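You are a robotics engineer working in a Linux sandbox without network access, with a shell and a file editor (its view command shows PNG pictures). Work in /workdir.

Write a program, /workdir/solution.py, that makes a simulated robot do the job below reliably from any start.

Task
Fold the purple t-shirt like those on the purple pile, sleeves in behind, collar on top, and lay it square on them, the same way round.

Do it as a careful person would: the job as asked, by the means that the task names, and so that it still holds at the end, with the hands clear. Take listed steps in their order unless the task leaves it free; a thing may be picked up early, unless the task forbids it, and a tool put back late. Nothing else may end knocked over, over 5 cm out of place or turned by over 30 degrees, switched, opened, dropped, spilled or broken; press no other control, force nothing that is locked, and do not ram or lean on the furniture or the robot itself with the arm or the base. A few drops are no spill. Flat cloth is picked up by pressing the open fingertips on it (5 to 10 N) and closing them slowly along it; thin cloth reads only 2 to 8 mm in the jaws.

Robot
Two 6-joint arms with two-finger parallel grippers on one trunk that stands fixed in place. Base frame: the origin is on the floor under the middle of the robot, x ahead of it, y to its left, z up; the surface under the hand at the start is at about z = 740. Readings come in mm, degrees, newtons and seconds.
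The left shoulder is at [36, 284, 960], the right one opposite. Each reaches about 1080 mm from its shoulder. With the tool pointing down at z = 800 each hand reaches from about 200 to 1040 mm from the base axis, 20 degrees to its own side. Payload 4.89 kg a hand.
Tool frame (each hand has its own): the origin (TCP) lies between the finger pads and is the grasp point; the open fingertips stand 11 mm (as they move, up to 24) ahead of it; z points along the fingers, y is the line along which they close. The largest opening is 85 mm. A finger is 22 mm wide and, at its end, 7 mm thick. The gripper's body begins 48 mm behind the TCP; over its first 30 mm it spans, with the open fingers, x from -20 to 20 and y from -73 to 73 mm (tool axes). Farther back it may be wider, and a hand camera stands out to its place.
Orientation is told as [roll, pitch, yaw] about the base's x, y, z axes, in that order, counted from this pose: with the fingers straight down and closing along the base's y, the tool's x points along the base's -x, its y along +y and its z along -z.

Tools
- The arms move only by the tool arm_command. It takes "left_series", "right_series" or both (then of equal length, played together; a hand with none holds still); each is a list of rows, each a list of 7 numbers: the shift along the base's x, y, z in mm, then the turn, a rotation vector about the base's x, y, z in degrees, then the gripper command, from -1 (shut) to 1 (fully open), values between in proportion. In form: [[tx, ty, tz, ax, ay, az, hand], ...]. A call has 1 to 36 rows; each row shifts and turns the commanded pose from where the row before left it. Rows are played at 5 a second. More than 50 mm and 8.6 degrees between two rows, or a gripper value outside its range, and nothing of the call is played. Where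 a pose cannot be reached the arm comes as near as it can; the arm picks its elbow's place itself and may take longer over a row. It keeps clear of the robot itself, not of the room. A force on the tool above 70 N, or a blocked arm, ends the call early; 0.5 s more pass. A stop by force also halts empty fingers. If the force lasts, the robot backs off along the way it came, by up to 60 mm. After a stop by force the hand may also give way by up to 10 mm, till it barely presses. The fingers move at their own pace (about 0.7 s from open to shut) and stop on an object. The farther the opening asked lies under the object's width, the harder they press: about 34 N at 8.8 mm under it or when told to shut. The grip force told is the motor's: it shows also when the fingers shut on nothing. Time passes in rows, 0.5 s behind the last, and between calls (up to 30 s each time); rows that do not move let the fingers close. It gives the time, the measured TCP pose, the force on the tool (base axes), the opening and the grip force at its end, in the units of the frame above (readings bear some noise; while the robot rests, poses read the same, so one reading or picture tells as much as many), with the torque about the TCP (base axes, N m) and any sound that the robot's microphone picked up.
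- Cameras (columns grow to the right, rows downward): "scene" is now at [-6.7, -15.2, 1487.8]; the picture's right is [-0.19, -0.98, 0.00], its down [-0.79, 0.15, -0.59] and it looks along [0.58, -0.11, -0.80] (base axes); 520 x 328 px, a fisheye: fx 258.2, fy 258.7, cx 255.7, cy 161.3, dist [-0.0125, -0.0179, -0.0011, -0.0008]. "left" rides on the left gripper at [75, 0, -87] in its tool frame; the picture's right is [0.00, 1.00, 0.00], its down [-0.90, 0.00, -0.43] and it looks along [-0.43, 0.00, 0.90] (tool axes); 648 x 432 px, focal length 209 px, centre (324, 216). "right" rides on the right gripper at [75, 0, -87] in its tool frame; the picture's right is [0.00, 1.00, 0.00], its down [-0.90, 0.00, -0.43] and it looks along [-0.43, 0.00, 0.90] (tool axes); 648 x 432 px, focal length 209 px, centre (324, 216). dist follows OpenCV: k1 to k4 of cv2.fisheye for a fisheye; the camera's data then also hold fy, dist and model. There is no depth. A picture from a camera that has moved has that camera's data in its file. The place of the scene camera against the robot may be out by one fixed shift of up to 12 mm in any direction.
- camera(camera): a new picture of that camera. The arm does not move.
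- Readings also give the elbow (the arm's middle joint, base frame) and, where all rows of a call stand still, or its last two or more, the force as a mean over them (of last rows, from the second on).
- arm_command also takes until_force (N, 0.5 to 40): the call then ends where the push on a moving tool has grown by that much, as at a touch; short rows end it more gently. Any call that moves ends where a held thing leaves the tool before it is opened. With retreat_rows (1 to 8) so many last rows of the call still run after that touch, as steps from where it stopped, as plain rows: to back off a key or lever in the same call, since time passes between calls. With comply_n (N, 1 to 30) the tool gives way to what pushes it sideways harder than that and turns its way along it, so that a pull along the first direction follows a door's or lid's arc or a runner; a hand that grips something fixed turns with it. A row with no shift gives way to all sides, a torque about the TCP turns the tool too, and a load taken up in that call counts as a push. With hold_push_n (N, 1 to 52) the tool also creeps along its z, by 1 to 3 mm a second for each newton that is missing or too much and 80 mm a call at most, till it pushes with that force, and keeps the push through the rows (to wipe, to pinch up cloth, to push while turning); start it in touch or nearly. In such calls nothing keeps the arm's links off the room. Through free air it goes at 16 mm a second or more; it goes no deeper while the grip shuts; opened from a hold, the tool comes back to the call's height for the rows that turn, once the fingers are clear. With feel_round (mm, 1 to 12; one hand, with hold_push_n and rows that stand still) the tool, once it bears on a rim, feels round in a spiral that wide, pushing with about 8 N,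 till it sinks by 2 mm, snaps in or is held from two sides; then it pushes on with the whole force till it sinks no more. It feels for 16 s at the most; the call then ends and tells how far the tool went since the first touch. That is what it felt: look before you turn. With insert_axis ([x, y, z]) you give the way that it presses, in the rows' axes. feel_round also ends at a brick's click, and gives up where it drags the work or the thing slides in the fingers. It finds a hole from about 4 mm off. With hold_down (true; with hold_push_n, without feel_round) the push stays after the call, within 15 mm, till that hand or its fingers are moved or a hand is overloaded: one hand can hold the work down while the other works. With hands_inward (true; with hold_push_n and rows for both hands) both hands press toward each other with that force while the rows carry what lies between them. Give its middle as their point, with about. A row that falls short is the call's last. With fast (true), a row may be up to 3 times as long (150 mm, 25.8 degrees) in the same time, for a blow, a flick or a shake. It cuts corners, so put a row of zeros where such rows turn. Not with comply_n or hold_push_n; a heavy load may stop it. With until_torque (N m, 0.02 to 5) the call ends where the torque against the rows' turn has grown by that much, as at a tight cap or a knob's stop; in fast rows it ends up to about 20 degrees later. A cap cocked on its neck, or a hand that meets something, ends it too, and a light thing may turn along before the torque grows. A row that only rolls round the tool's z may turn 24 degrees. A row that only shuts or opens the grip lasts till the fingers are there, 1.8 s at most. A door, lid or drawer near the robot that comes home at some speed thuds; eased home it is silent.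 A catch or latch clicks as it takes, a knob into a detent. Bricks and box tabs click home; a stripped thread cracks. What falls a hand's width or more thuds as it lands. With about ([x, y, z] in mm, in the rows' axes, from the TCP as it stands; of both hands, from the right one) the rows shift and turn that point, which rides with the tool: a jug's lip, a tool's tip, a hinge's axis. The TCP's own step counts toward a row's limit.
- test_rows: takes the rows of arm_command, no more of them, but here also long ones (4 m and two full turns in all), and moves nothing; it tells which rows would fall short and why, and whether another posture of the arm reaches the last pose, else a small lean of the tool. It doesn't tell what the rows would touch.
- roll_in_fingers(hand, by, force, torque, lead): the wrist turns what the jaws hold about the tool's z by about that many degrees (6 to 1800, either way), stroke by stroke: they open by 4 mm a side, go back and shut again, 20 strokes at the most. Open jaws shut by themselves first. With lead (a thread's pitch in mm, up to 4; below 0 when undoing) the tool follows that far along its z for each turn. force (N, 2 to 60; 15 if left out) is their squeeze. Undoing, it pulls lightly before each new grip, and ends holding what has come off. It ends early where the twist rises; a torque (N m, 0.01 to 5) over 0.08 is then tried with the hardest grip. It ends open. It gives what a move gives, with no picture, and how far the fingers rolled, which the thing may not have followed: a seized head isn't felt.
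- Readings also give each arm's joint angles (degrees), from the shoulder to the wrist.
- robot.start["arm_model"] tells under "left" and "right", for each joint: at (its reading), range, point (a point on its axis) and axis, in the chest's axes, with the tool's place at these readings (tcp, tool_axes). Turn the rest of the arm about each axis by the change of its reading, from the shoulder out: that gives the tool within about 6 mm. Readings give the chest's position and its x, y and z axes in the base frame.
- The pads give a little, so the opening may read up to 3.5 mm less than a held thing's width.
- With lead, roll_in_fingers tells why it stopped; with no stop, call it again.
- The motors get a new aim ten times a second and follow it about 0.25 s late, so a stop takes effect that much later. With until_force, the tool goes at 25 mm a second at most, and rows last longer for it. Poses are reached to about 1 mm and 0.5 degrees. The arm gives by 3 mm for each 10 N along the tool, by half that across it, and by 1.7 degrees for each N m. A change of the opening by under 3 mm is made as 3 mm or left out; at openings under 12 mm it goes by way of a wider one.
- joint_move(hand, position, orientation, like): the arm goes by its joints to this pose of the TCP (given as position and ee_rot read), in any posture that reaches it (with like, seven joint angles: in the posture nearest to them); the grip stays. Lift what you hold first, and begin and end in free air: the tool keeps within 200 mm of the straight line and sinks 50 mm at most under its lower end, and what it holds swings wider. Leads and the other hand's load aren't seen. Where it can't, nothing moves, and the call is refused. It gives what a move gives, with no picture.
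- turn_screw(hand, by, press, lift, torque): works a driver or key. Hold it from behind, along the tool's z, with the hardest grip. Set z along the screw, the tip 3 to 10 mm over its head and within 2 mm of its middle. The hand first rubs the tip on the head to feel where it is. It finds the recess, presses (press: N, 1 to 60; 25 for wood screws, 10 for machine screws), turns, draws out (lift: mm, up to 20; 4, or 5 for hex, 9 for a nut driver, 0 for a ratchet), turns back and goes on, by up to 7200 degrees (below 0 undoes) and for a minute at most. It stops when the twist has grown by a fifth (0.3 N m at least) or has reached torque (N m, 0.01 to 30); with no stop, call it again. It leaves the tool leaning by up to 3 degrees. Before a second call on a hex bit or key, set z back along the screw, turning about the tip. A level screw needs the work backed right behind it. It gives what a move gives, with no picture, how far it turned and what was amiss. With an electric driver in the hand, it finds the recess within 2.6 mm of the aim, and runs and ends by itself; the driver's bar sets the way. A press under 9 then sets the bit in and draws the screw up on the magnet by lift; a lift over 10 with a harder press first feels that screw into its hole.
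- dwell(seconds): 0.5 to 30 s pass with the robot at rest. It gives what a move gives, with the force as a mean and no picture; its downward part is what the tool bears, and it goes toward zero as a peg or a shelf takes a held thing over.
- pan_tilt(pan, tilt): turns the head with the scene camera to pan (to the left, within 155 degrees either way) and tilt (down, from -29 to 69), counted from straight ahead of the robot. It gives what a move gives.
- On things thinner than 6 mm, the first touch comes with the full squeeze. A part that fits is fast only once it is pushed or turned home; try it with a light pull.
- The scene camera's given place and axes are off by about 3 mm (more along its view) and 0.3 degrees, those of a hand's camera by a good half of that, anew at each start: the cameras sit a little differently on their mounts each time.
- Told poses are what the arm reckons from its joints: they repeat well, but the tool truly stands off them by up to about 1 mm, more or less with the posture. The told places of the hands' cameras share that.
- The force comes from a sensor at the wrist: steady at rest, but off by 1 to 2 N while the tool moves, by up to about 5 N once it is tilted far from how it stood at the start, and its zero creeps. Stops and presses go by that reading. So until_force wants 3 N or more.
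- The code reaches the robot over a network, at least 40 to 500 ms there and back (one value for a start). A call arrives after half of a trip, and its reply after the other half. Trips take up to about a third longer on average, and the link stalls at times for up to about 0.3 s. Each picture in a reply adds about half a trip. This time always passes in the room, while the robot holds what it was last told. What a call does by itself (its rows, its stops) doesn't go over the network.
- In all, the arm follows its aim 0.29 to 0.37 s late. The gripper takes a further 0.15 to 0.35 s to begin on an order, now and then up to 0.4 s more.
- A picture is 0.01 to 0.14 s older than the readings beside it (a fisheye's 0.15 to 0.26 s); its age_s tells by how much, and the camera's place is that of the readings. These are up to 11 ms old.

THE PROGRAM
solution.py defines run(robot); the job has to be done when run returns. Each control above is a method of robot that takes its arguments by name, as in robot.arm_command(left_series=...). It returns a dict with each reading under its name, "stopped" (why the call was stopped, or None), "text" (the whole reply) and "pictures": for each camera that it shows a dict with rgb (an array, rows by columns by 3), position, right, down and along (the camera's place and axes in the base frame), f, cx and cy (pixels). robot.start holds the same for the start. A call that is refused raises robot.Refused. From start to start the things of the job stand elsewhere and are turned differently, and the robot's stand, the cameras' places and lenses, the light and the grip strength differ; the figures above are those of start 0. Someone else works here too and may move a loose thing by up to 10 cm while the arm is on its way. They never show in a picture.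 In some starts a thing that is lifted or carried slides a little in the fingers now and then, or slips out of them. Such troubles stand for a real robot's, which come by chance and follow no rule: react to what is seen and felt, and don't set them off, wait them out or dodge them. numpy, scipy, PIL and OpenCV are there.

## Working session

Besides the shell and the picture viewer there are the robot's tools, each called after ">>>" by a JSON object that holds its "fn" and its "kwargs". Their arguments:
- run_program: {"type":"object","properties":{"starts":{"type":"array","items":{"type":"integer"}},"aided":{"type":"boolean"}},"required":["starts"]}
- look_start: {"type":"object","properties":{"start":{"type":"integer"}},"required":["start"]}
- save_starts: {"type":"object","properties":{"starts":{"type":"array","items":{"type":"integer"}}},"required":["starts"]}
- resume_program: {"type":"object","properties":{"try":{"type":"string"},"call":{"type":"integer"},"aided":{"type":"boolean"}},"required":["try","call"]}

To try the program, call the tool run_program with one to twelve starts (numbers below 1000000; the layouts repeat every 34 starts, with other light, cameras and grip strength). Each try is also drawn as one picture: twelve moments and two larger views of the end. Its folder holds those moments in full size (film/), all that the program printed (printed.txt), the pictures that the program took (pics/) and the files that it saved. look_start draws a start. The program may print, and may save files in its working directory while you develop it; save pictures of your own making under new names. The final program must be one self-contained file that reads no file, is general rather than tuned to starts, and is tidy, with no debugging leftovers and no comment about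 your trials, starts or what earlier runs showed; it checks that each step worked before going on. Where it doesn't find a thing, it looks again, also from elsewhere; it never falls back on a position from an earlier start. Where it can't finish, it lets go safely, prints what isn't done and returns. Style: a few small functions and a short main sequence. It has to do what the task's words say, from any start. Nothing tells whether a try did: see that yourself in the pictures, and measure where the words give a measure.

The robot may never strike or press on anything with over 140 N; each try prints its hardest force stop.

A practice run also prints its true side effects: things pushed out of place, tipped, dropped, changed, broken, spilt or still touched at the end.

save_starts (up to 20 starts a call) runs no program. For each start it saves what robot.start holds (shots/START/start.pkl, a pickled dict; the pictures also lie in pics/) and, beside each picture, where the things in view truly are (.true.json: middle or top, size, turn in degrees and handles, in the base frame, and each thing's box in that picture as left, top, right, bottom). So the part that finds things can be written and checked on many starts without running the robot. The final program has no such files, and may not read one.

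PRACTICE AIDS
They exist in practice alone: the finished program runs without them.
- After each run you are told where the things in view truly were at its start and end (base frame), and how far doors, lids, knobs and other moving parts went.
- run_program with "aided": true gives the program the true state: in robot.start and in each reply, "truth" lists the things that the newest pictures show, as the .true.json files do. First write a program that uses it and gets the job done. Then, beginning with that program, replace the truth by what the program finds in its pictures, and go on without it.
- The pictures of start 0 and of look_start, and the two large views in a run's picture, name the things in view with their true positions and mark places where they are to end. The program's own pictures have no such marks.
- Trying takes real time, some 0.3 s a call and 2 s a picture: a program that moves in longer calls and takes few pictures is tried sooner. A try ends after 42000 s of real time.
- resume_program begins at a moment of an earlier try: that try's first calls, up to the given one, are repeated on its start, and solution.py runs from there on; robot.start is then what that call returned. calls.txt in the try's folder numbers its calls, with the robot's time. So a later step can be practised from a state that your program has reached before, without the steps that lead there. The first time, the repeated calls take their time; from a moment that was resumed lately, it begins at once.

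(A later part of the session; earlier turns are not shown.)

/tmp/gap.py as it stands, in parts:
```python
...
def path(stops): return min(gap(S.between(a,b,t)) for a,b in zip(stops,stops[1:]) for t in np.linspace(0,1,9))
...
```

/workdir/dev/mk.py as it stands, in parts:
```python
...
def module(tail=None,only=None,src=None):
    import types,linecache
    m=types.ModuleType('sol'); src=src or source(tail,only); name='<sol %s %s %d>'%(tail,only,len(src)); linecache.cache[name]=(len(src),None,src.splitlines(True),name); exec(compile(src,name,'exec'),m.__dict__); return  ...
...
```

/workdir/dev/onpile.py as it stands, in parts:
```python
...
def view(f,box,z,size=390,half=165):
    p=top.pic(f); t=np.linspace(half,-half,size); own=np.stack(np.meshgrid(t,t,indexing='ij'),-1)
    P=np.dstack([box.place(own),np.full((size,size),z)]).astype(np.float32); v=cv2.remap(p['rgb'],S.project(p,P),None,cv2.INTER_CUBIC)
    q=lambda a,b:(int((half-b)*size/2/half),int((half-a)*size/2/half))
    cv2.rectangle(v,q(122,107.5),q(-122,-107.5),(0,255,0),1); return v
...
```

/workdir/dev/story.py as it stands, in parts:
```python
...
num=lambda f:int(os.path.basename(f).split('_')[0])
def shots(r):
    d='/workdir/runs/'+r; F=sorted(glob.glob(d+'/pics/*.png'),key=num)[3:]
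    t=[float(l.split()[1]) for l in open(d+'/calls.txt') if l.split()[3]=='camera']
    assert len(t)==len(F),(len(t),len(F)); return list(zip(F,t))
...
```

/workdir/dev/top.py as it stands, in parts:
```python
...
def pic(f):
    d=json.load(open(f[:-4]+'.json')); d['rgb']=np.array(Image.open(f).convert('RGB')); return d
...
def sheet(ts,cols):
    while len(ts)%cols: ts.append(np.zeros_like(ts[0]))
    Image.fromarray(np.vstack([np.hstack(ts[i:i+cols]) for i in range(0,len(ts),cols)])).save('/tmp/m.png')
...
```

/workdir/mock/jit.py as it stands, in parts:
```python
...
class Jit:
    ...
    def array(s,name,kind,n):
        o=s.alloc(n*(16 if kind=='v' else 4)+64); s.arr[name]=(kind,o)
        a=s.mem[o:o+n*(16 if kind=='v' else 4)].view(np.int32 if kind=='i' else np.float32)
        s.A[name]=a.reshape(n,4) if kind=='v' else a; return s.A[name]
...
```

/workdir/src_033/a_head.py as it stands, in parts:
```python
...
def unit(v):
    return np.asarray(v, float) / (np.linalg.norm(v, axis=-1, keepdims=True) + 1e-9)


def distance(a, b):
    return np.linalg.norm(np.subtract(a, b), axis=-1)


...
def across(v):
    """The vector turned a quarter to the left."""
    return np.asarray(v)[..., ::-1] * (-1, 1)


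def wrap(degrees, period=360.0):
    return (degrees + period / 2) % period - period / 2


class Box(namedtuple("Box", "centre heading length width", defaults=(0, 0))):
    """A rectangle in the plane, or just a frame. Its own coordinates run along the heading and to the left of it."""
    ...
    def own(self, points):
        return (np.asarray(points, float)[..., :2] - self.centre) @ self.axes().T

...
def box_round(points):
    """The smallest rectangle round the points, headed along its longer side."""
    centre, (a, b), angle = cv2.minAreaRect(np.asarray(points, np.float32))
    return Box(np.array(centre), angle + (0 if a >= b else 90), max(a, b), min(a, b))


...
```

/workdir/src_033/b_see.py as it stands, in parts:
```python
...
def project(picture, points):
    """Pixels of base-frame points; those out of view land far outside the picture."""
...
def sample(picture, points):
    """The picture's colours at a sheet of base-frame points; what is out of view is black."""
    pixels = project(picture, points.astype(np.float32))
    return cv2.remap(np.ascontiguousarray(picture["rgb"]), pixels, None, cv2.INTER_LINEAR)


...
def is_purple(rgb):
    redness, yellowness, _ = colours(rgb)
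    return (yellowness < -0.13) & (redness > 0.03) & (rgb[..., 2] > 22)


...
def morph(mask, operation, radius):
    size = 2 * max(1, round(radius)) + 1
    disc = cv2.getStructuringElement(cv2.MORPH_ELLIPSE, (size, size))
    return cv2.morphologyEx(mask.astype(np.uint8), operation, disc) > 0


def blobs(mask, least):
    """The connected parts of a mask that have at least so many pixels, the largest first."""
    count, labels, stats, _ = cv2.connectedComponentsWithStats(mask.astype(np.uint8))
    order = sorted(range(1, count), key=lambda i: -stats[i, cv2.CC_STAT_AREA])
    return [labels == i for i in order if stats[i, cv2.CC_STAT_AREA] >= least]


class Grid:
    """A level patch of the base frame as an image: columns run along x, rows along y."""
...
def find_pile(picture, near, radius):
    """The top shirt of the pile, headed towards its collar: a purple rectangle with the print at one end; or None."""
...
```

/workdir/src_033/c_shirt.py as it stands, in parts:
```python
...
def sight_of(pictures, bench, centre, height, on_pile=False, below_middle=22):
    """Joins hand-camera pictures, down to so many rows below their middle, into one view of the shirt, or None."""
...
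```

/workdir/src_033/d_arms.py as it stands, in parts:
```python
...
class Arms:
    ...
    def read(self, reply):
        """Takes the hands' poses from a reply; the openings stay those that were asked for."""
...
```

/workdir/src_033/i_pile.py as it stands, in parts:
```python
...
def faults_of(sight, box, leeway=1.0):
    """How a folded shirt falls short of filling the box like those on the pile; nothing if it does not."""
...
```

```bash
cd /workdir; cat src/a_head.py src/h_fold.py; ls runs | tr '\n' ' ' | tail -c 900; ls runs/024_start*/ | head -20
```

```text
"""Spreads out the crumpled t-shirt, folds it like those on the pile and lays it square on them.

The shirt is hung up and laid out until it lies flat and face up. Then both sides are folded on to its back, it is
folded in half, and it is taken to the pile. Each result is looked at; after a bad one the shirt is spread out anew.
Lengths are in mm and angles in degrees, in the robot's base frame; a spot is a point of the table's plane.
"""
import itertools
from collections import namedtuple

import cv2
import numpy as np
from scipy import ndimage
from scipy.optimize import least_squares
from scipy.spatial import cKDTree
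from scipy.spatial.transform import Rotation

HANDS = ("left", "right")
TABLE_Z = 740.0
PILE_HEIGHT = 41.0
PILE_SIZE = (244.0, 215.0)      # length and width of the pile over all
FOLDED_SIZE = (215.0, 200.0)    # of its top shirt without the collar, as a camera sees it
FOLDED_PRINT = (-62.0, 20.0)    # where the print lies on that shirt
PACKET_SIZE = (230.0, 207.0)    # of the shirt when it has just been folded
PATIENCE = 1500.0               # seconds after which no new attempt is begun


class Trouble(Exception):
    """A step has failed; the shirt has to be put down and looked at again."""


class Missed(Trouble):
    """A pinch has caught nothing, and the shirt lies as it did."""


class GiveUp(Exception):
    """The job cannot be finished."""


# ---------------------------------------------------------------- plane geometry

def unit(v):
    return np.asarray(v, float) / (np.linalg.norm(v, axis=-1, keepdims=True) + 1e-9)


def distance(a, b):
    return np.linalg.norm(np.subtract(a, b), axis=-1)


def along(degrees):
    return np.array([np.cos(np.radians(degrees)), np.sin(np.radians(degrees))])


def bearing(v):
    return np.degrees(np.arctan2(v[1], v[0]))


def across(v):
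    """The vector turned a quarter to the left."""
    return np.asarray(v)[..., ::-1] * (-1, 1)


def wrap(degrees, period=360.0):
    return (degrees + period / 2) % period - period / 2


class Box(namedtuple("Box", "centre heading length width", defaults=(0, 0))):
    """A rectangle in the plane, or just a frame. Its own coordinates run along the heading and to the left of it."""

    def axes(self):
        return np.array([along(self.heading), along(self.heading + 90)])

    def place(self, own):
        return self.centre + np.asarray(own, float) @ self.axes()

    def own(self, points):
        return (np.asarray(points, float)[..., :2] - self.centre) @ self.axes().T

    def moved(self, own):
        return self._replace(centre=self.place(own))

    def outside(self, points):
        """Signed distance of points from the outline, negative within."""
        over = np.abs(self.own(points)) - (self.length / 2, self.width / 2)
        return np.linalg.norm(np.maximum(over, 0), axis=-1) + np.minimum(over.max(-1), 0)

    def corners(self):
        return self.place(np.array([[1, 1], [1, -1], [-1, -1], [-1, 1]]) * (self.length / 2, self.width / 2))


def box_round(points):
    """The smallest rectangle round the points, headed along its longer side."""
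    centre, (a, b), angle = cv2.minAreaRect(np.asarray(points, np.float32))
    return Box(np.array(centre), angle + (0 if a >= b else 90), max(a, b), min(a, b))


def snug(box, outline):
    """The rectangle near the box whose sides follow the outline best, whatever sticks out here and there."""
    numbers = least_squares(lambda p: Box(p[:2], *p[2:]).outside(outline), [*box.centre, *box[1:]],
                            loss="cauchy", f_scale=5).x
    return Box(numbers[:2], *numbers[2:])


# ---------------------------------------------------------------- folding

NECK_LINE, HEM_LINE = 108, 119  # from the shirt's middle to the pinches for the first side
STRIP_SIZE = (460.0, 207.0)     # of the shirt with both sides folded in
OVERLAP = 12                    # by how much the collar is laid beyond the hem
SHOULDER_SLANT = 30             # of the jaws that hold the strip's shoulders; mirrored, it tips the collar over
SPLAY = 7                       # by how much those hands lean apart, so that a camera can pass between them


def side_grips(sight, frame, side, deeper):
    """The pinches at the shoulder's and the hem's end of a side's fold line, and that side's faults (1 is much)."""
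    neck_part, hem_part = stretch((430, -30), (500, 125), side), stretch((-5, 60), (130, 180), side)
    neck, hem = sight.settle(frame, NECK, 20), sight.settle(frame, hem_part, 5)
    print_shift = neck.own(sight.chest.place(MOON)) - MOON
    line = NECK_LINE * side + 0.3 * print_shift[1]
    shoulder = neck.place((sight.edge(neck, 0, line) - 17, line))
    corner = hem.place((-sight.edge(hem, 180, -HEM_LINE * side), HEM_LINE * side))
    lenience = np.interp(sight.area, [145000, 160000], [1, 2.5])  # cloth that covers so much has no deep creases
    faults = np.array([(1 - sight.follows(neck, neck_part)) / 0.35,
                       (1 - sight.follows(hem, hem_part)) / 0.4,
                       distance(neck.own(corner), (0, HEM_LINE * side)) / 35,
                       *np.abs(print_shift) / (14, 22),
                       sight.creases(Box(frame.place((280, 65 * side)), frame.heading, 200, 130)) / 0.05 / lenience,
                       sight.creases(Box(frame.place((250, 0)), frame.heading, 260, 240)) / 0.2 / lenience])
    say("side", side, faults.round(2))
    return (Grip(shoulder, neck.axes()[1], 28), scoop(corner, hem.axes()[0], 48 + deeper, 2)), faults


def fold_line(bench, sight, frame, leeway, deeper):
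    """The side that is best fit for folding, and the hands' grips on it, the shoulder's first; None if neither is."""
    found = []
    for side in (1, -1) if sight.chest and sight.area > 115000 else ():
        ends, faults = side_grips(sight, frame, side, deeper)
        for hands in (HANDS, HANDS[::-1]):
            grips = dict(zip(hands, ends))
            spots = spots_of(grips).values()
            drawback = bench.drawback(hands[0], [side]) / max(1, len(bench.hangs) / 5)
            awkward = pair_strain(*spots) + bench.near_wall(*spots) / 2 + drawback
            if faults.max() < 1.15 * leeway and awkward < TOO_AWKWARD:
                found.append((awkward + 10 * faults.mean(), side, grips))
    return min(found, key=lambda entry: entry[0])[1:] if found else None


def fold_first_side(arms, bench, side, grips):
    """Hangs the shirt from a fold line and lays it face down, the side beyond the line on top; gives its frame."""
    shoulder_hand, hem_hand = grips
    _, place = bench.plans[shoulder_hand, side]
    say("plan", bench.plans[shoulder_hand, side][0], place, side, list(grips))
    bench.hangs.clear()
    held = {shoulder_hand: 10 + distance(*spots_of(grips).values()), hem_hand: 16}
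    path = [({hand: place.place((a, b * side)) for hand, a in held.items()}, height, lean * side * place.axes()[1])
            for b, height, lean in ((282, 430, 0), (282, 400, 0), (-35, 65, 15), (-FOLD_LINE, 12, 25))]
    turn = swing(path[0][0]) - swing(spots_of(grips))
    pinch(arms, grips, turn=turn)
    say("op1 reads", [arms.reply[hand + "_opening"] for hand in grips])
    if hem_hand not in arms.holding(ONE_LAYER):
        raise Missed("only the upper layer of the hem was caught")
    carry(arms, arms.to(arms.spots(), 150), *(arms.to(spots, height, turn, lean) for spots, height, lean in path),
          step=42)
    release(arms, opening=24)
    return place


def crease_of(sight, place, side):
    """The frame along the first side's crease, from the hem's end on."""
    own = place.own(sight.outline)
    edge = own[(own[:, 0] > 40) & (own[:, 0] < 400) & (own[:, 1] * side < -30)]
    if len(edge) < 30:
        raise Trouble("the shirt does not lie as it was laid")
    slope, offset = np.polyfit(*edge.T, 1)
    say("crease", round(slope, 3), round(offset), "bent", np.std(edge[:, 1] - slope * edge[:, 0]).round(1))
    if np.std(edge[:, 1] - slope * edge[:, 0]) > 9:
        raise Trouble("the first side is not folded straight")
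    crease = Box(place.place((0, offset)), place.heading + bearing((1, slope)))
    return crease.moved((-np.median([sight.edge(crease, 180, -b * side) for b in (60, 110, 160)]), 0))


def open_side(sight, crease, side, leeway):
    """The shirt's frame by its neck, the open sleeve's tip, and how far along and out the open hem corner lies."""
    neck = sight.settle(crease.moved((0, FOLD_LINE * side)), stretch((430, -80), (500, 130), side), 50)
    tip = sight.nearest(neck.place((390, 330 * side)))
    hem = -sight.edge(crease, 180, -200 * side)
    seam = sight.edge(crease, 90 * side, -(hem + 22) * side)
    lenience = np.interp(sight.area, [120000, 130000], [1, 3.2])
    faults = (abs(crease.own(neck.place(NAPE))[1] * side - FOLD_LINE) / 19, abs(seam - 245) / 42, abs(hem) / 36,
              sight.creases(Box(crease.place((230, 195 * side)), crease.heading, 380, 70)) / 0.13 / lenience,
              distance(neck.own(tip) * (1, side), SLEEVE_TIP) / 70)
    say("second: nape", (crease.own(neck.place(NAPE)) * (1, side)).round(), "seam", round(seam), "hem", round(hem), "tip", neck.own(tip).round(), "faults", np.round(faults, 2))
    if max(faults) > leeway:
        raise Trouble("the open side does not lie flat")
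    return neck, tip, hem, seam


def turn_over(arms, line, side, grips, ends):
    """Takes two points of a flap in an arc over the line, to their ends in its coordinates."""
    starts = line.own([grip.spot for grip in grips])
    hands = min((HANDS, HANDS[::-1]),
                key=lambda order: sum(pair_strain(*line.place(own)[::SIDE[order[0]]]) for own in (starts, ends)))
    say("grips", hands, starts.round().ravel(), ends.round().ravel())
    pinch(arms, dict(zip(hands, grips)))
    radii = np.maximum(np.abs(starts[:, 1]) - 15, 20)
    path = [(dict(zip(hands, line.place(starts + (ends - starts) * part))), 10 + rise * radii, lean)
            for part, rise, lean in ((0.12, 0.6, 0), (0.48, 0.9, 9), (0.85, 0.6, 21), (1, 0.2, 30), (1, 0.03, 30))]
    carry(arms, *(arms.to(spots, heights, 0, lean * side * line.axes()[1]) for spots, heights, lean in path), step=25)
    release(arms, opening=24)


def fold_second_side(arms, bench, place, side, deeper):
    """Takes the open side by the sleeve and at the hem and turns it over on to the back; gives the strip's frame."""
    sight = look(arms, bench, place.place((230, 50 * side)))
    crease = crease_of(sight, place, side)
    neck, tip, hem, seam = open_side(sight, crease, side, arms.leeway())
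    width = np.clip(2 * side * crease.own(neck.place(NAPE))[1], 196, 204)
    line = crease.moved((0, width * side))
    grips = [sight.grip(tip, 34 + deeper),
             scoop(crease.place((hem + 22, seam * side)), -side * crease.axes()[1], 30 + deeper)]
    sleeve, corner = (grip.spot + grip.opening / 2 * grip.inward for grip in grips)
    mirrored = line.own([(sleeve + neck.place((366, 227 * side))) / 2, corner]) * (1, -1)
    narrower = np.clip(width - seam + 48, 4, width - 185)  # a hem flap under 48 mm would spring open again
    turn_over(arms, line, side, grips, mirrored + np.outer((10, 4 - 2 * narrower), (0, side)))
    return crease.moved((0, width / 2 * side))


def strip_of(sight, place):
    """The frame of the shirt with both sides folded in, from its hem on, and its length."""
    box = sight.box(place.heading, *STRIP_SIZE)
    widths = [sight.edge(box, 90, -a) + sight.edge(box, -90, a) for a in (-200, -100, 0, 100, 170)]
    say("strip", box, "out", box.outside(sight.outline).max().round(), "off", place.own(box.centre), "widths", np.round(widths))
    if abs(box.length - STRIP_SIZE[0]) > 30 or np.abs(np.subtract(widths, STRIP_SIZE[1])).max() > 30:
        raise Trouble("the sides are not folded straight")
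    return box.moved((-box.length / 2, 0))


def shoulder_grip(sight, strip, way, opening, deeper):
    """A slanting pinch of all the layers at the strip's shoulder on that side, and the point of it that is held."""
    offset = way * np.clip(sight.edge(strip, 90 * way, -415 * way) - 10, 78, 98)
    shoulder = strip.place((sight.edge(strip, 0, offset) - 6 - deeper, offset))
    inward = -along(strip.heading + SHOULDER_SLANT * way)
    return scoop(shoulder, inward, opening, 4), strip.own(shoulder + bite(opening) * inward)


def hem_of(arms, bench, expected):
    """Where the strip lies, from its hem on, as the hands' cameras see it while they hold the other end."""
    sight = sight_of([arms.picture(hand) for hand in HANDS], bench, expected.centre, 8, below_middle=200)
    edge = sight.outline[expected.own(sight.outline)[:, 0] < 130] if sight else []
    if len(edge) < 50:
        return expected
    box = snug(Box(expected.place((200, 0)), expected.heading, 400, STRIP_SIZE[1]), edge)
    end, near_end = expected.own(box.place([(-box.length / 2, 0), (40 - box.length / 2, 0)]))
    say("hem", np.round((end[0], near_end[1])), round(box.width), round(box.heading - expected.heading))
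    hem = expected.place(np.clip((end[0], near_end[1]), -40, 40))
    return Box(hem, expected.heading + wrap(bearing(expected.place((430, 0)) - hem) - expected.heading))


def fold_in_half(arms, bench, place, side, deeper):
    """Takes the strip by its shoulders, sleeves and all, and turns them over on to the hem; gives the packet's box."""
    sight = look(arms, bench, place.place((230, 0)), 8)
    strip = strip_of(sight, place)
    slide = min(SLIDES, key=lambda slide: bench.halving(lambda *own: strip.place(own), slide))
    slid, fold, grips, held = strip.moved((slide, 0)), (strip.length - OVERLAP) / 2, {}, {}
    for hand, way in zip(HANDS, (-1, 1)):
        grips[hand], held[hand] = shoulder_grip(sight, strip, way, 48 if way == side else 44, deeper)
    pinch(arms, grips, 10, 9)
    say("slide", slide, "held", held, "op3 reads", {hand: arms.reply[hand + "_opening"] for hand in HANDS}, "op2 side", HANDS[side > 0])

    def stop(frame, part, height, lean=0, mirrored=0):
        poses = {}
        for hand, (a, b) in held.items():
            spot, turn = frame.place((fold + part * (a - fold), b)), 2 * mirrored * SHOULDER_SLANT * SIDE[hand]
            poses |= arms.to({hand: spot}, height, turn, (lean, SPLAY * SIDE[hand]) @ frame.axes())
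        return poses

    carry(arms, stop(strip, 0.95, 65), stop(slid, 0.94, 70), stop(slid, 0.6, 110), stop(slid, 0, 115), step=40)
    hem = hem_of(arms, bench, slid)
    carry(arms, stop(hem, -0.6, 90, 15, 0.7), stop(hem, -0.92, 62, 25, 1), stop(hem, -1, 48, 25, 1), step=40)
    release(arms, opening=24)
    return Box(hem.place((PACKET_SIZE[0] / 2, 0)), hem.heading + 180, *PACKET_SIZE)
17 021_start218 021_start223 021_start232 021_start236 022_start240 022_start241 022_start242 022_start243 022_start244 022_start245 022_start246 022_start247 022_start248 022_start249 023_start250 023_start251 023_start252 023_start253 023_start254 023_start255 023_start256 023_start257 023_start258 023_start259 023_start260 023_start261 024_start272 024_start273 024_start288 024_start291 024_start296 024_start298 024_start300 024_start301 024_start302 024_start304 024_start305 024_start338 025_start400 025_start401 025_start402 025_start403 025_start404 025_start405 025_start406 025_start407 025_start408 025_start409 025_start410 025_start411 026_start409 027_start406 028_start406 029_start406 030_start406 031_start406 032_start406 033_start412 033_start413 033_start414 033_start415 033_start416 033_start417 033_start418 033_start419 033_start420 033_start421 033_start422 033_start423 runs/024_start272/:
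calls.txt
film
film.png
log.txt
pics
printed.txt
solution.py

runs/024_start273/:
calls.txt
film
film.png
log.txt
pics
printed.txt
solution.py

runs/024_start288/:
calls.txt
```

```bash
cd /workdir; cat dev/fin.py dev/ends.py dev/onpile.py dev/story.py dev/zz.py /tmp/pks.py; python3 - <<'E'
import json,glob
f=sorted(glob.glob('/workdir/shots/*/pics/*scene.true.json'))[0]
print(open(f).read()[:1500])
E
```

```text
"""python3 dev/fin.py RUNGLOB...: true box of the shirt at each END in the true pile frame"""
import sys,glob,os,re; sys.path[:0]=['/workdir/dev','/workdir']
import numpy as np,solution as S,onpile
np.set_printoptions(suppress=True,precision=0,linewidth=200)
for g in sys.argv[1:]:
  for d in sorted(glob.glob('/workdir/runs/'+g)):
    r=os.path.basename(d); B=iter(onpile.piles(r)); T=None
    for l in open(d+'/log.txt'):
        if l.startswith('     T'): T=l
        if l.startswith('== END') and T:
            b=next(B); t=eval(T[T.index('{'):]); c=b.own(np.array(t['corners'])); pts=[list(map(float,p.split())) for p in T[7:T.index('{')].replace('N','|').split('|')]
            box=S.box_round(np.array(t['corners'])[:,:2])
            print(r[4:],'a',np.array([c[:,0].min(),c[:,0].max()]),'b',np.array([c[:,1].min(),c[:,1].max()]),'size %.0f x %.0f'%(box.length,box.width),'turn %.0f'%S.wrap(box.heading-b.heading,90),'top',t.get('top_z',0)-781,'hem/tips/neck',' '.join(str(np.append(b.own(np.array(p)),p[2]-781)) for p in pts))
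"""python3 dev/ends.py BATCH starts : strip, packet, and both views on the pile"""
import sys,glob,os,re; sys.path[:0]=['/workdir/dev','/workdir']
import zoom,top,numpy as np
def marks(r,tags=('== strip','== packet','== END')):
    files={h:sorted(int(os.path.basename(f).split('_')[0]) for f in glob.glob(f'/workdir/runs/{r}/pics/*_{h}.png'))[1:] for h in('left','right')}
    k={'left':-1,'right':-1}; out=[]
    for l in open(f'/workdir/runs/{r}/log.txt'):
        m=re.match(r'#(\d+) camera (left|right)',l)
        if m: k[m[2]]+=1
        if l.startswith(tags): out.append((l.split()[1],files['left'][k['left']],files['right'][k['right']]))
    return out
if __name__=='__main__':
    ts=[]
    for n in sys.argv[2:]:
        r='%s_start%s'%(sys.argv[1],n); M={t:(a,b) for t,a,b in marks(r)}
        for t,i,z,half in(('strip',0,748,270),('packet',1,760,170),('END',0,795,170),('END',1,795,170)):
            ts.append(zoom.zoom(r,M[t][i],z,half,475) if t in M else np.zeros((475,475,3),np.uint8))
    top.sheet(ts,4)
"""bare pile and final views in the TRUE pile frame, truth box drawn: python3 dev/onpile.py RUNGLOB..."""
import sys,glob,os,re; sys.path[:0]=['/workdir/dev','/workdir']
import top,ends,numpy as np,cv2,solution as S
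def view(f,box,z,size=390,half=165):
    p=top.pic(f); t=np.linspace(half,-half,size); own=np.stack(np.meshgrid(t,t,indexing='ij'),-1)
    P=np.dstack([box.place(own),np.full((size,size),z)]).astype(np.float32); v=cv2.remap(p['rgb'],S.project(p,P),None,cv2.INTER_CUBIC)
    q=lambda a,b:(int((half-b)*size/2/half),int((half-a)*size/2/half))
    cv2.rectangle(v,q(122,107.5),q(-122,-107.5),(0,255,0),1); return v
def piles(r):
    P=None; out=[]
    for l in open(f'/workdir/runs/{r}/log.txt'):
        if l.startswith('     P') and '[(' in l: P=eval(l[7:])
        m=re.match(r'== pile.*array\(\[\s*([-\d.]+)\s*,\s*([-\d.]+)\s*\]\), heading=([-\d.]+)',l)
        if m: seen=S.Box(np.array([float(m[1]),float(m[2])]),float(m[3]))
        if l.startswith('== END'): out.append(S.Box(np.array(P[0][0][:2]),P[0][1]) if P and np.linalg.norm(seen.centre-P[0][0][:2])<20 else seen)
    return out
if __name__=='__main__':
  ts=[]
  for g in sys.argv[1:]:
    for d in sorted(glob.glob('/workdir/runs/'+g)):
        r=os.path.basename(d); M=ends.marks(r,('== pile','== END')); B=iter(piles(r))
        for i,(t,a,b) in enumerate(M):
            if t!='END': continue
            box=next(B); F=lambda n:glob.glob(f'{d}/pics/%03d_*.png'%n)[0]
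            row=[view(F(M[i-1][2]),box,777),view(F(a),box,792),view(F(b),box,792)]
            cv2.putText(row[0],r,(4,14),0,0.5,(255,255,255),1); ts+=row
  top.sheet(ts,3 if len(ts)<13 else 6)
"""python3 dev/story.py RUN [COLS] [FROM] [TO]: every look of a final-build run (no log), rectified, with its time; scene pictures too with env SC=1"""
import sys,glob,os,re; sys.path[:0]=['/workdir/dev','/workdir/mock','/workdir']
import top,numpy as np,cv2,solution as S
from replay import bench_of
num=lambda f:int(os.path.basename(f).split('_')[0])
def shots(r):
    d='/workdir/runs/'+r; F=sorted(glob.glob(d+'/pics/*.png'),key=num)[3:]
    t=[float(l.split()[1]) for l in open(d+'/calls.txt') if l.split()[3]=='camera']
    assert len(t)==len(F),(len(t),len(F)); return list(zip(F,t))
def looks(r):
    A=shots(r); i=0
    while i<len(A):
        f,t=A[i]
        if f.endswith('left.png') and i+1<len(A) and A[i+1][0].endswith('right.png') and A[i+1][1]-t<1.5: yield t,'pair',[f,A[i+1][0]]; i+=2
        else: yield t,f.split('_')[-1][:-4],[f]; i+=1
def tile(fs,half=330,size=240,z=748):
    ps=[top.pic(f) for f in fs]; c=np.mean([p['position'][:2] for p in ps],0); grid=S.Grid(c,500,5.)
    m=S.morph(S.is_purple(grid.view(ps[0],750))&S.is_purple(grid.view(ps[1],750)),cv2.MORPH_OPEN,2); b=S.blobs(m,300)
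    if b: c=grid.points[min(b,key=lambda k:np.linalg.norm(grid.points[k].mean(0)-c))].mean(0)
    grid=S.Grid(c,half,2*half/size); vs=[grid.view(p,z) for p in ps]; w=S.distance(grid.points,ps[0]['position'][:2])<S.distance(grid.points,ps[1]['position'][:2])
    return np.ascontiguousarray(np.where(w[...,None],*vs).transpose(1,0,2)[::-1,::-1][:size,:size])
if __name__=='__main__':
    r=sys.argv[1]; cols=int(sys.argv[2]); lo,hi=(map(float,sys.argv[3:5]) if len(sys.argv)>4 else (0,1e9)); ts=[]; size=1960//cols
    for t,k,fs in looks(r):
        if not lo<=t<=hi: continue
        if k=='pair': v=tile(fs,size=size)
        elif k=='scene' and os.environ.get('SC'): v=cv2.resize(top.pic(fs[0])['rgb'][:,96:424],(size,size))
        else: continue
        cv2.putText(v,'%.0f #%d'%(t,num(fs[0])),(3,14),0,0.5,(0,0,0),3); cv2.putText(v,'%.0f #%d'%(t,num(fs[0])),(3,14),0,0.5,(255,255,255),1); ts.append(v)
    top.sheet(ts,cols)
"""python3 dev/zz.py COLS HALF Z RUN:NUM...: single hand-camera pictures, rectified round the nearest cloth"""
import sys,glob,os; sys.path[:0]=['/workdir/dev','/workdir/mock','/workdir']
import top,numpy as np,cv2,solution as S
def tile(f,half,z,size):
    p=top.pic(f); c=np.array(p['position'][:2]); grid=S.Grid(c,500,5.); m=S.morph(S.is_purple(grid.view(p,z)),cv2.MORPH_OPEN,2); b=S.blobs(m,300)
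    aim=c+np.array(p['along'][:2])*(p['position'][2]-z)/-p['along'][2]*0.6
    if b: c=grid.points[min(b,key=lambda k:np.linalg.norm(grid.points[k].mean(0)-aim))].mean(0)
    grid=S.Grid(c,half,2*half/size); v=cv2.remap(p['rgb'],S.project(p,grid.level(z)),None,cv2.INTER_CUBIC)
    return np.ascontiguousarray(v.transpose(1,0,2)[::-1,::-1][:size,:size])
if __name__=='__main__':
    cols,half,z=map(int,sys.argv[1:4]); ts=[]
    for a in sys.argv[4:]:
        r,ns=a.split(':')
        for n in ns.split(','):
            v=tile(glob.glob('/workdir/runs/*_start%s/pics/%03d_*.png'%(r,int(n)))[0],half,z,1960//cols); cv2.putText(v,r+' #'+n,(3,16),0,0.6,(0,0,0),2); ts.append(v)
    top.sheet(ts,cols)
import sys,glob,os; sys.path[:0]=['/workdir/dev','/workdir/mock','/workdir','/tmp']
import top,numpy as np,cv2,mk
from story import looks,num
S=mk.module(); msgs=[]; S.say=lambda *a:msgs.append(' '.join(map(str,a)))
np.set_printoptions(suppress=True,precision=0,legacy='1.25')
ts=[]
for r in sys.argv[1:]:
    for t,k,fs in looks(r):
        if k!='pair': continue
        ps=[top.pic(f) for f in fs]
        if ps[0]['position'][2]<1150: continue
        c=np.mean([p['position'][:2] for p in ps],0); grid=S.Grid(c,500,5.)
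        m=S.morph(S.is_purple(grid.view(ps[0],754))&S.is_purple(grid.view(ps[1],754)),cv2.MORPH_OPEN,2); b=S.blobs(S.morph(m,cv2.MORPH_CLOSE,3),300)
        if not b: continue
        b=min(b,key=lambda k:np.linalg.norm(grid.points[k].mean(0)-c))
        if not 25000<grid.area(b)<60000: continue
        c=grid.points[b].mean(0)
        s=S.sight_of(ps,type('B',(),dict(pile=S.Box(np.array([5000.,0]),0,1,1),table=S.Box(c,0,330,330))),c,14)
        if not s or not s.chest: continue
        box=s.box(S.box_round(s.outline).heading+round(S.wrap(s.chest.heading-S.box_round(s.outline).heading)/90)*90,*S.PACKET_SIZE); msgs.clear(); f=S.faults_of(s,box,1)
        print(r[9:],'t%4.0f #%d'%(t,num(fs[0])),'%.0f x %.0f'%box[2:],msgs,f)
        g=S.Grid((0,0),150,300/280); P=np.dstack([box.place(g.points),np.full(g.points.shape[:2],754)]); v=np.ascontiguousarray(S.sample(ps[int(S.distance(ps[1]['position'][:2],c)<S.distance(ps[0]['position'][:2],c))],P).transpose(1,0,2)[::-1,::-1][:280,:280])
        cv2.putText(v,'%s %.0f'%(r[9:],t),(3,14),0,0.5,(0,0,0),2); ts.append(v)
top.sheet(ts,7)
{"time_s": 0.0, "things": [{"name": "purple t-shirt", "centre": [530.0, -15.0, 766.0], "corners": [[432.0, 22.0, 750.0], [520.0, -133.0, 760.0], [671.0, -9.0, 746.0], [468.0, 87.0, 747.0]], "top_z": 822.0, "own_corners": [[435.0, 20.0, 742.0], [568.0, -80.0, 742.0], [583.0, -57.0, 756.0], [497.0, 57.0, 741.0]], "lies_open": 0.2, "neck": [645.0, -64.0, 748.0], "box": [199, 138, 261, 195]}, {"name": "folded purple t-shirt", "centre": [500.0, -315.0, 771.0], "size": [215.0, 244.0, 21.0], "yaw": -76.0, "tilt": 0, "foot_top_z": [761.0, 781.0], "box": [275, 130, 349, 191]}, {"name": "folded purple t-shirt", "centre": [511.0, -302.0, 750.0], "size": [215.0, 244.0, 21.0], "yaw": -78.0, "tilt": 0, "foot_top_z":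 [738.0, 762.0], "box": [272, 145, 344, 192]}]}
```

```bash
cd /workdir; python3 dev/fin.py '024_*' '023_*' '032_*' 2>&1 | cut -c1-210; rm -f /tmp/m.png; cat > /tmp/all33.py <<'E'
import sys,glob,os; sys.path[:0]=['/workdir/dev','/workdir/mock','/workdir']
import top,numpy as np,cv2,mk
from story import shots,num
from onpile import view
S=mk.module(); msgs=[]; S.say=lambda *a:msgs.append(' '.join(map(str,a)))
np.set_printoptions(suppress=True,precision=0,legacy='1.25')
def ends(r):
    A=shots(r)
    for i in range(4,len(A)):
        f,t=A[i]
        if f.endswith('left.png') and top.pic(f)['position'][2]<1050 and A[i-1][0].endswith('right.png') and A[i-2][0].endswith('left.png') and A[i-3][0].endswith('right.png') and t-A[i-1][1]<8:
            j=next(j for j in range(i-4,0,-1) if A[j][0].endswith('left.png'))
            yield t,A[j][0],A[j+1][0],A[i-3][0],A[i-2][0],A[i-1][0],f
def measure(e):
    t,pl,pr,before,a,b,side=e
    pp=top.pic(before); pile=S.find_pile(pp,np.array(pp['position'][:2]),250); pa,pb=top.pic(a),top.pic(b)
    s=S.sight_of([pa,pb],type('B',(),dict(pile=pile,table=S.Box(pile.centre,0,900,900))),pile.centre,53,on_pile=True); box=s.box(pile.heading,*S.PACKET_SIZE)
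    p=top.pic(side); way=S.unit(np.array(p['along'][:2])); h,o=np.mgrid[0:100,-150:150:2]
    v=S.sample(p,np.dstack([pile.centre+o[...,None]*S.across(way),781+h]))
    prof=np.minimum.accumulate(S.morph(S.is_purple(v),cv2.MORPH_CLOSE,8)).sum(0)
    msgs.clear(); F=S.faults_of(s,S.Box(pile.centre,pile.heading,*S.PILE_SIZE))
    return pile,s,box,prof,F
def packet(e):
    ps=[top.pic(f) for f in e[1:3]]; c=np.mean([p['position'][:2] for p in ps],0); grid=S.Grid(c,500,5.)
    m=S.morph(S.is_purple(grid.view(ps[0],754))&S.is_purple(grid.view(ps[1],754)),cv2.MORPH_OPEN,2); b=S.blobs(S.morph(m,cv2.MORPH_CLOSE,3),300)
    b=min(b,key=lambda k:np.linalg.norm(grid.points[k].mean(0)-c)); c=grid.points[b].mean(0)
    s=S.sight_of(ps,type('B',(),dict(pile=S.Box(np.array([5000.,0]),0,1,1),table=S.Box(c,0,330,330))),c,14)
    box=s.box(S.box_round(s.outline).heading+round(S.wrap(s.chest.heading-S.box_round(s.outline).heading)/90)*90,*S.PACKET_SIZE)
    return s,box,e[1+int(S.distance(ps[1]['position'][:2],c)<S.distance(ps[0]['position'][:2],c))]
if __name__=='__main__':
  ts=[]
  for r in sys.argv[1:]:
    for e in ends(r):
        pile,s,box,prof,F=measure(e); m=list(msgs); ks,kb,kf=packet(e)
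        print(r[9:],'t%4.0f #%d'%(e[0],num(e[4])),'packet %.0f x %.0f'%kb[2:],'hd %.0f pile %.0f'%(kb.heading,pile.heading),'on pile %.0f x %.0f'%box[2:],'off',pile.own(box.centre),'h %.0f'%np.percentile(prof,95),m[0][8:],F)
        p=top.pic(e[6]); way=S.unit(np.array(p['along'][:2])); h,o=np.mgrid[135:-135:-270/245,135:-135:-270/245]
        side=cv2.remap(p['rgb'],S.project(p,np.dstack([pile.centre+o[...,None]*S.across(way),781+h]).astype(np.float32)),None,cv2.INTER_CUBIC)[:245,:245]
        row=[view(kf,kb,754,245),view(e[4],pile,792,245),view(e[5],pile,792,245),np.ascontiguousarray(side)]
        cv2.putText(row[0],'%s %.0f'%(r[9:],e[0]),(3,14),0,0.5,(0,0,0),2); ts+=row
  top.sheet(ts,8)
E
python3 /tmp/all33.py 033_start416 033_start417 033_start420 033_start423
```

```text
start272 a [-115.  111.] b [-115.  106.] size 226 x 220 turn -0 top 29.0 hem/tips/neck [99. 82. 10.] [ 88. -50.   6.] [15. 25. 10.] [  3. -14.   6.] [114.   3.   2.]
start273 a [-125.   99.] b [-95. 123.] size 217 x 215 turn -2 top 38.0 hem/tips/neck [79. 32.  2.] [ 66. -84.   8.] [-2. 26.  6.] [  9. -30.  25.] [ 86. -10.   2.]
start288 a [-116.  107.] b [-100.  112.] size 222 x 213 turn -1 top 36.0 hem/tips/neck [82. 27. 12.] [ 77. -69.   8.] [34. 18. 13.] [ -2. -33.  27.] [88. -1.  3.]
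start298 a [-117.  103.] b [-101.  123.] size 216 x 210 turn -7 top 37.0 hem/tips/neck [116.  29.   3.] [ 76. -90.   2.] [10. 23.  8.] [  2. -46.  10.] [107.  -5.   2.]
start298 a [-109.  115.] b [-108.  113.] size 218 x 217 turn -2 top 38.0 hem/tips/neck [94. 28.  7.] [  81. -103.    7.] [34.  9.  6.] [ 20. -55.  14.] [105.  -7.   2.]
start300 a [-125.   94.] b [-88. 132.] size 224 x 204 turn -4 top 49.0 hem/tips/neck [69. 52.  7.] [ 84. -71.   4.] [-3. 40. 12.] [ 32. -13.  11.] [101.  21.   9.]
start301 a [-125.   97.] b [-98. 110.] size 222 x 207 turn -0 top 37.0 hem/tips/neck [95. 74.  6.] [ 61. -45.   6.] [26. 47. 10.] [-13. -10.   5.] [ 94. -26.  10.]
start302 a [-107.  107.] b [-108.  106.] size 214 x 211 turn -2 top 35.0 hem/tips/neck [86. 23. 11.] [ 82. -76.   7.] [29. 15.  8.] [ 25. -50.  12.] [102.  12.   2.]
start302 a [-115.   98.] b [-120.  105.] size 225 x 207 turn -2 top 41.0 hem/tips/neck [88. 34.  2.] [ 74. -96.   2.] [ 17. -12.   5.] [-10. -20.  16.] [109.   1.   2.]
start338 a [-120.  103.] b [-97. 125.] size 219 x 208 turn -6 top 42.0 hem/tips/neck [60. 24.  4.] [ 62. -89.   4.] [ 8. 16. 24.] [ 34. -44.  16.] [100.  -0.   2.]
start250 a [-123.  107.] b [-94. 110.] size 221 x 204 turn -4 top 40.0 hem/tips/neck [76. 14.  5.] [ 80. -72.   9.] [-3. 13.  8.] [ 22. -45.  18.] [84.  2.  2.]
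start251 a [-117.   99.] b [-91. 129.] size 219 x 212 turn -1 top 46.0 hem/tips/neck [82. 45.  9.] [ 45. -74.   9.] [13. -1.  5.] [-7. -1. 25.] [94. -5.  8.]
start252 a [-121.  114.] b [-97. 114.] size 214 x 213 turn -6 top 41.0 hem/tips/neck [87. 27.  2.] [ 67. -82.   8.] [34. 19. 10.] [ 16. -55.  19.] [79. 11.  4.]
start254 a [-112.  101.] b [-120.   96.] size 216 x 213 turn 2 top 54.0 hem/tips/neck [76. 31.  2.] [ 56. -81.  12.] [31.  5.  6.] [ -1. -47.  21.] [79. -5.  2.]
start255 a [-110.  107.] b [-106.  117.] size 223 x 211 turn -2 top 32.0 hem/tips/neck [81. 37.  8.] [ 84. -90.   7.] [16. 22.  6.] [ 27. -58.  12.] [102.  -2.   2.]
start256 a [-106.  117.] b [-110.  105.] size 215 x 213 turn -2 top 36.0 hem/tips/neck [113.  34.   3.] [ 99. -81.  11.] [16. 18.  9.] [ 29. -54.  15.] [113.  -2.   2.]
start258 a [-111.  104.] b [-110.  114.] size 224 x 207 turn -2 top 38.0 hem/tips/neck [91. 26. 13.] [ 76. -89.   7.] [38.  9.  6.] [ 22. -43.  14.] [107.  -4.   2.]
start259 a [-125.  102.] b [-104.  113.] size 213 x 210 turn -4 top 39.0 hem/tips/neck [63. 22.  8.] [ 78. -65.  13.] [12. 17.  7.] [ -9. -30.  10.] [75. -1.  2.]
start259 a [-110.  114.] b [-112.  118.] size 225 x 208 turn -4 top 39.0 hem/tips/neck [89. 22.  2.] [ 82. -91.   7.] [17.  6.  6.] [ 14. -28.  11.] [100. -21.   2.]
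start260 a [-109.  103.] b [-102.  118.] size 220 x 212 turn 0 top 38.0 hem/tips/neck [90. 30.  2.] [ 96. -92.   8.] [14. 11.  6.] [  9. -48.  10.] [113.   5.   3.]
start406 a [-120.   96.] b [-111.  120.] size 229 x 217 turn 4 top 37.0 hem/tips/neck [90. 46.  4.] [ 62. -97.   2.] [8. 4. 5.] [ 5. -6. 15.] [95.  8.  3.]
416 t 223 #111 packet 226 x 208 hd 58 pile 7 on pile 234 x 218 off [-9.  1.] h 47 moon [-55. -17.] turn 5 out 9 creases 0.077 []
416 t 495 #234 packet 224 x 226 hd 59 pile 7 on pile 228 x 234 off [-5. -1.] h 47 moon [-39.   8.] turn 2 out 14 creases 0.069 []
416 t 770 #353 packet 238 x 215 hd 60 pile 7 on pile 232 x 230 off [-5. -6.] h 39 moon [-43. -13.] turn 6 out 18 creases 0.029 ['a part sticks out']
416 t1139 #503 packet 224 x 221 hd 56 pile 7 on pile 227 x 230 off [-1.  3.] h 39 moon [-51.  -5.] turn 2 out 15 creases 0.051 []
417 t 212 #98 packet 232 x 215 hd 57 pile 13 on pile 231 x 224 off [-5. -1.] h 48 moon [-50.  -4.] turn 4 out 13 creases 0.091 []
417 t 411 #185 packet 232 x 215 hd 58 pile 13 on pile 231 x 236 off [-5. -6.] h 38 moon [-50. -27.] turn 9 out 20 creases 0.02 ['a part sticks out']
417 t 607 #269 packet 222 x 215 hd 59 pile 13 on pile 231 x 227 off [-5.  1.] h 50 moon [-57. -18.] turn 12 out 14 creases 0.122 []
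417 t 932 #395 packet 229 x 217 hd 341 pile 13 on pile 232 x 226 off [-2.  8.] h 31 moon [-40.  10.] turn -2 out 17 creases 0.039 []
420 t 185 #97 packet 232 x 219 hd 46 pile 3 on pile 229 x 234 off [-9. -3.] h 50 moon [-50. -17.] turn 4 out 21 creases 0.144 ['a part sticks out']
420 t 383 #188 packet 235 x 217 hd 47 pile 2 on pile 230 x 239 off [-10.  -5.] h 33 moon [-44. -11.] turn 9 out 20 creases 0.082 ['a part sticks out']
420 t 884 #405 packet 225 x 208 hd 61 pile 2 on pile 229 x 232 off [-10.  -1.] h 52 moon [-59.   8.] turn -3 out 15 creases 0.171 []
420 t1046 #474 packet 228 x 215 hd 62 pile 3 on pile 231 x 239 off [-11.   3.] h 48 moon [-62.  28.] turn -13 out 20 creases 0.218 ['a part sticks out']
420 t1338 #597 packet 234 x 211 hd 47 pile 2 on pile 228 x 231 off [-8. -1.] h 38 moon [-55.  -0.] turn 1 out 14 creases 0.068 []
423 t 193 #96 packet 231 x 212 hd 52 pile 1 on pile 231 x 221 off [-8.  3.] h 41 moon [-59.  19.] turn -5 out 10 creases 0.069 []
```

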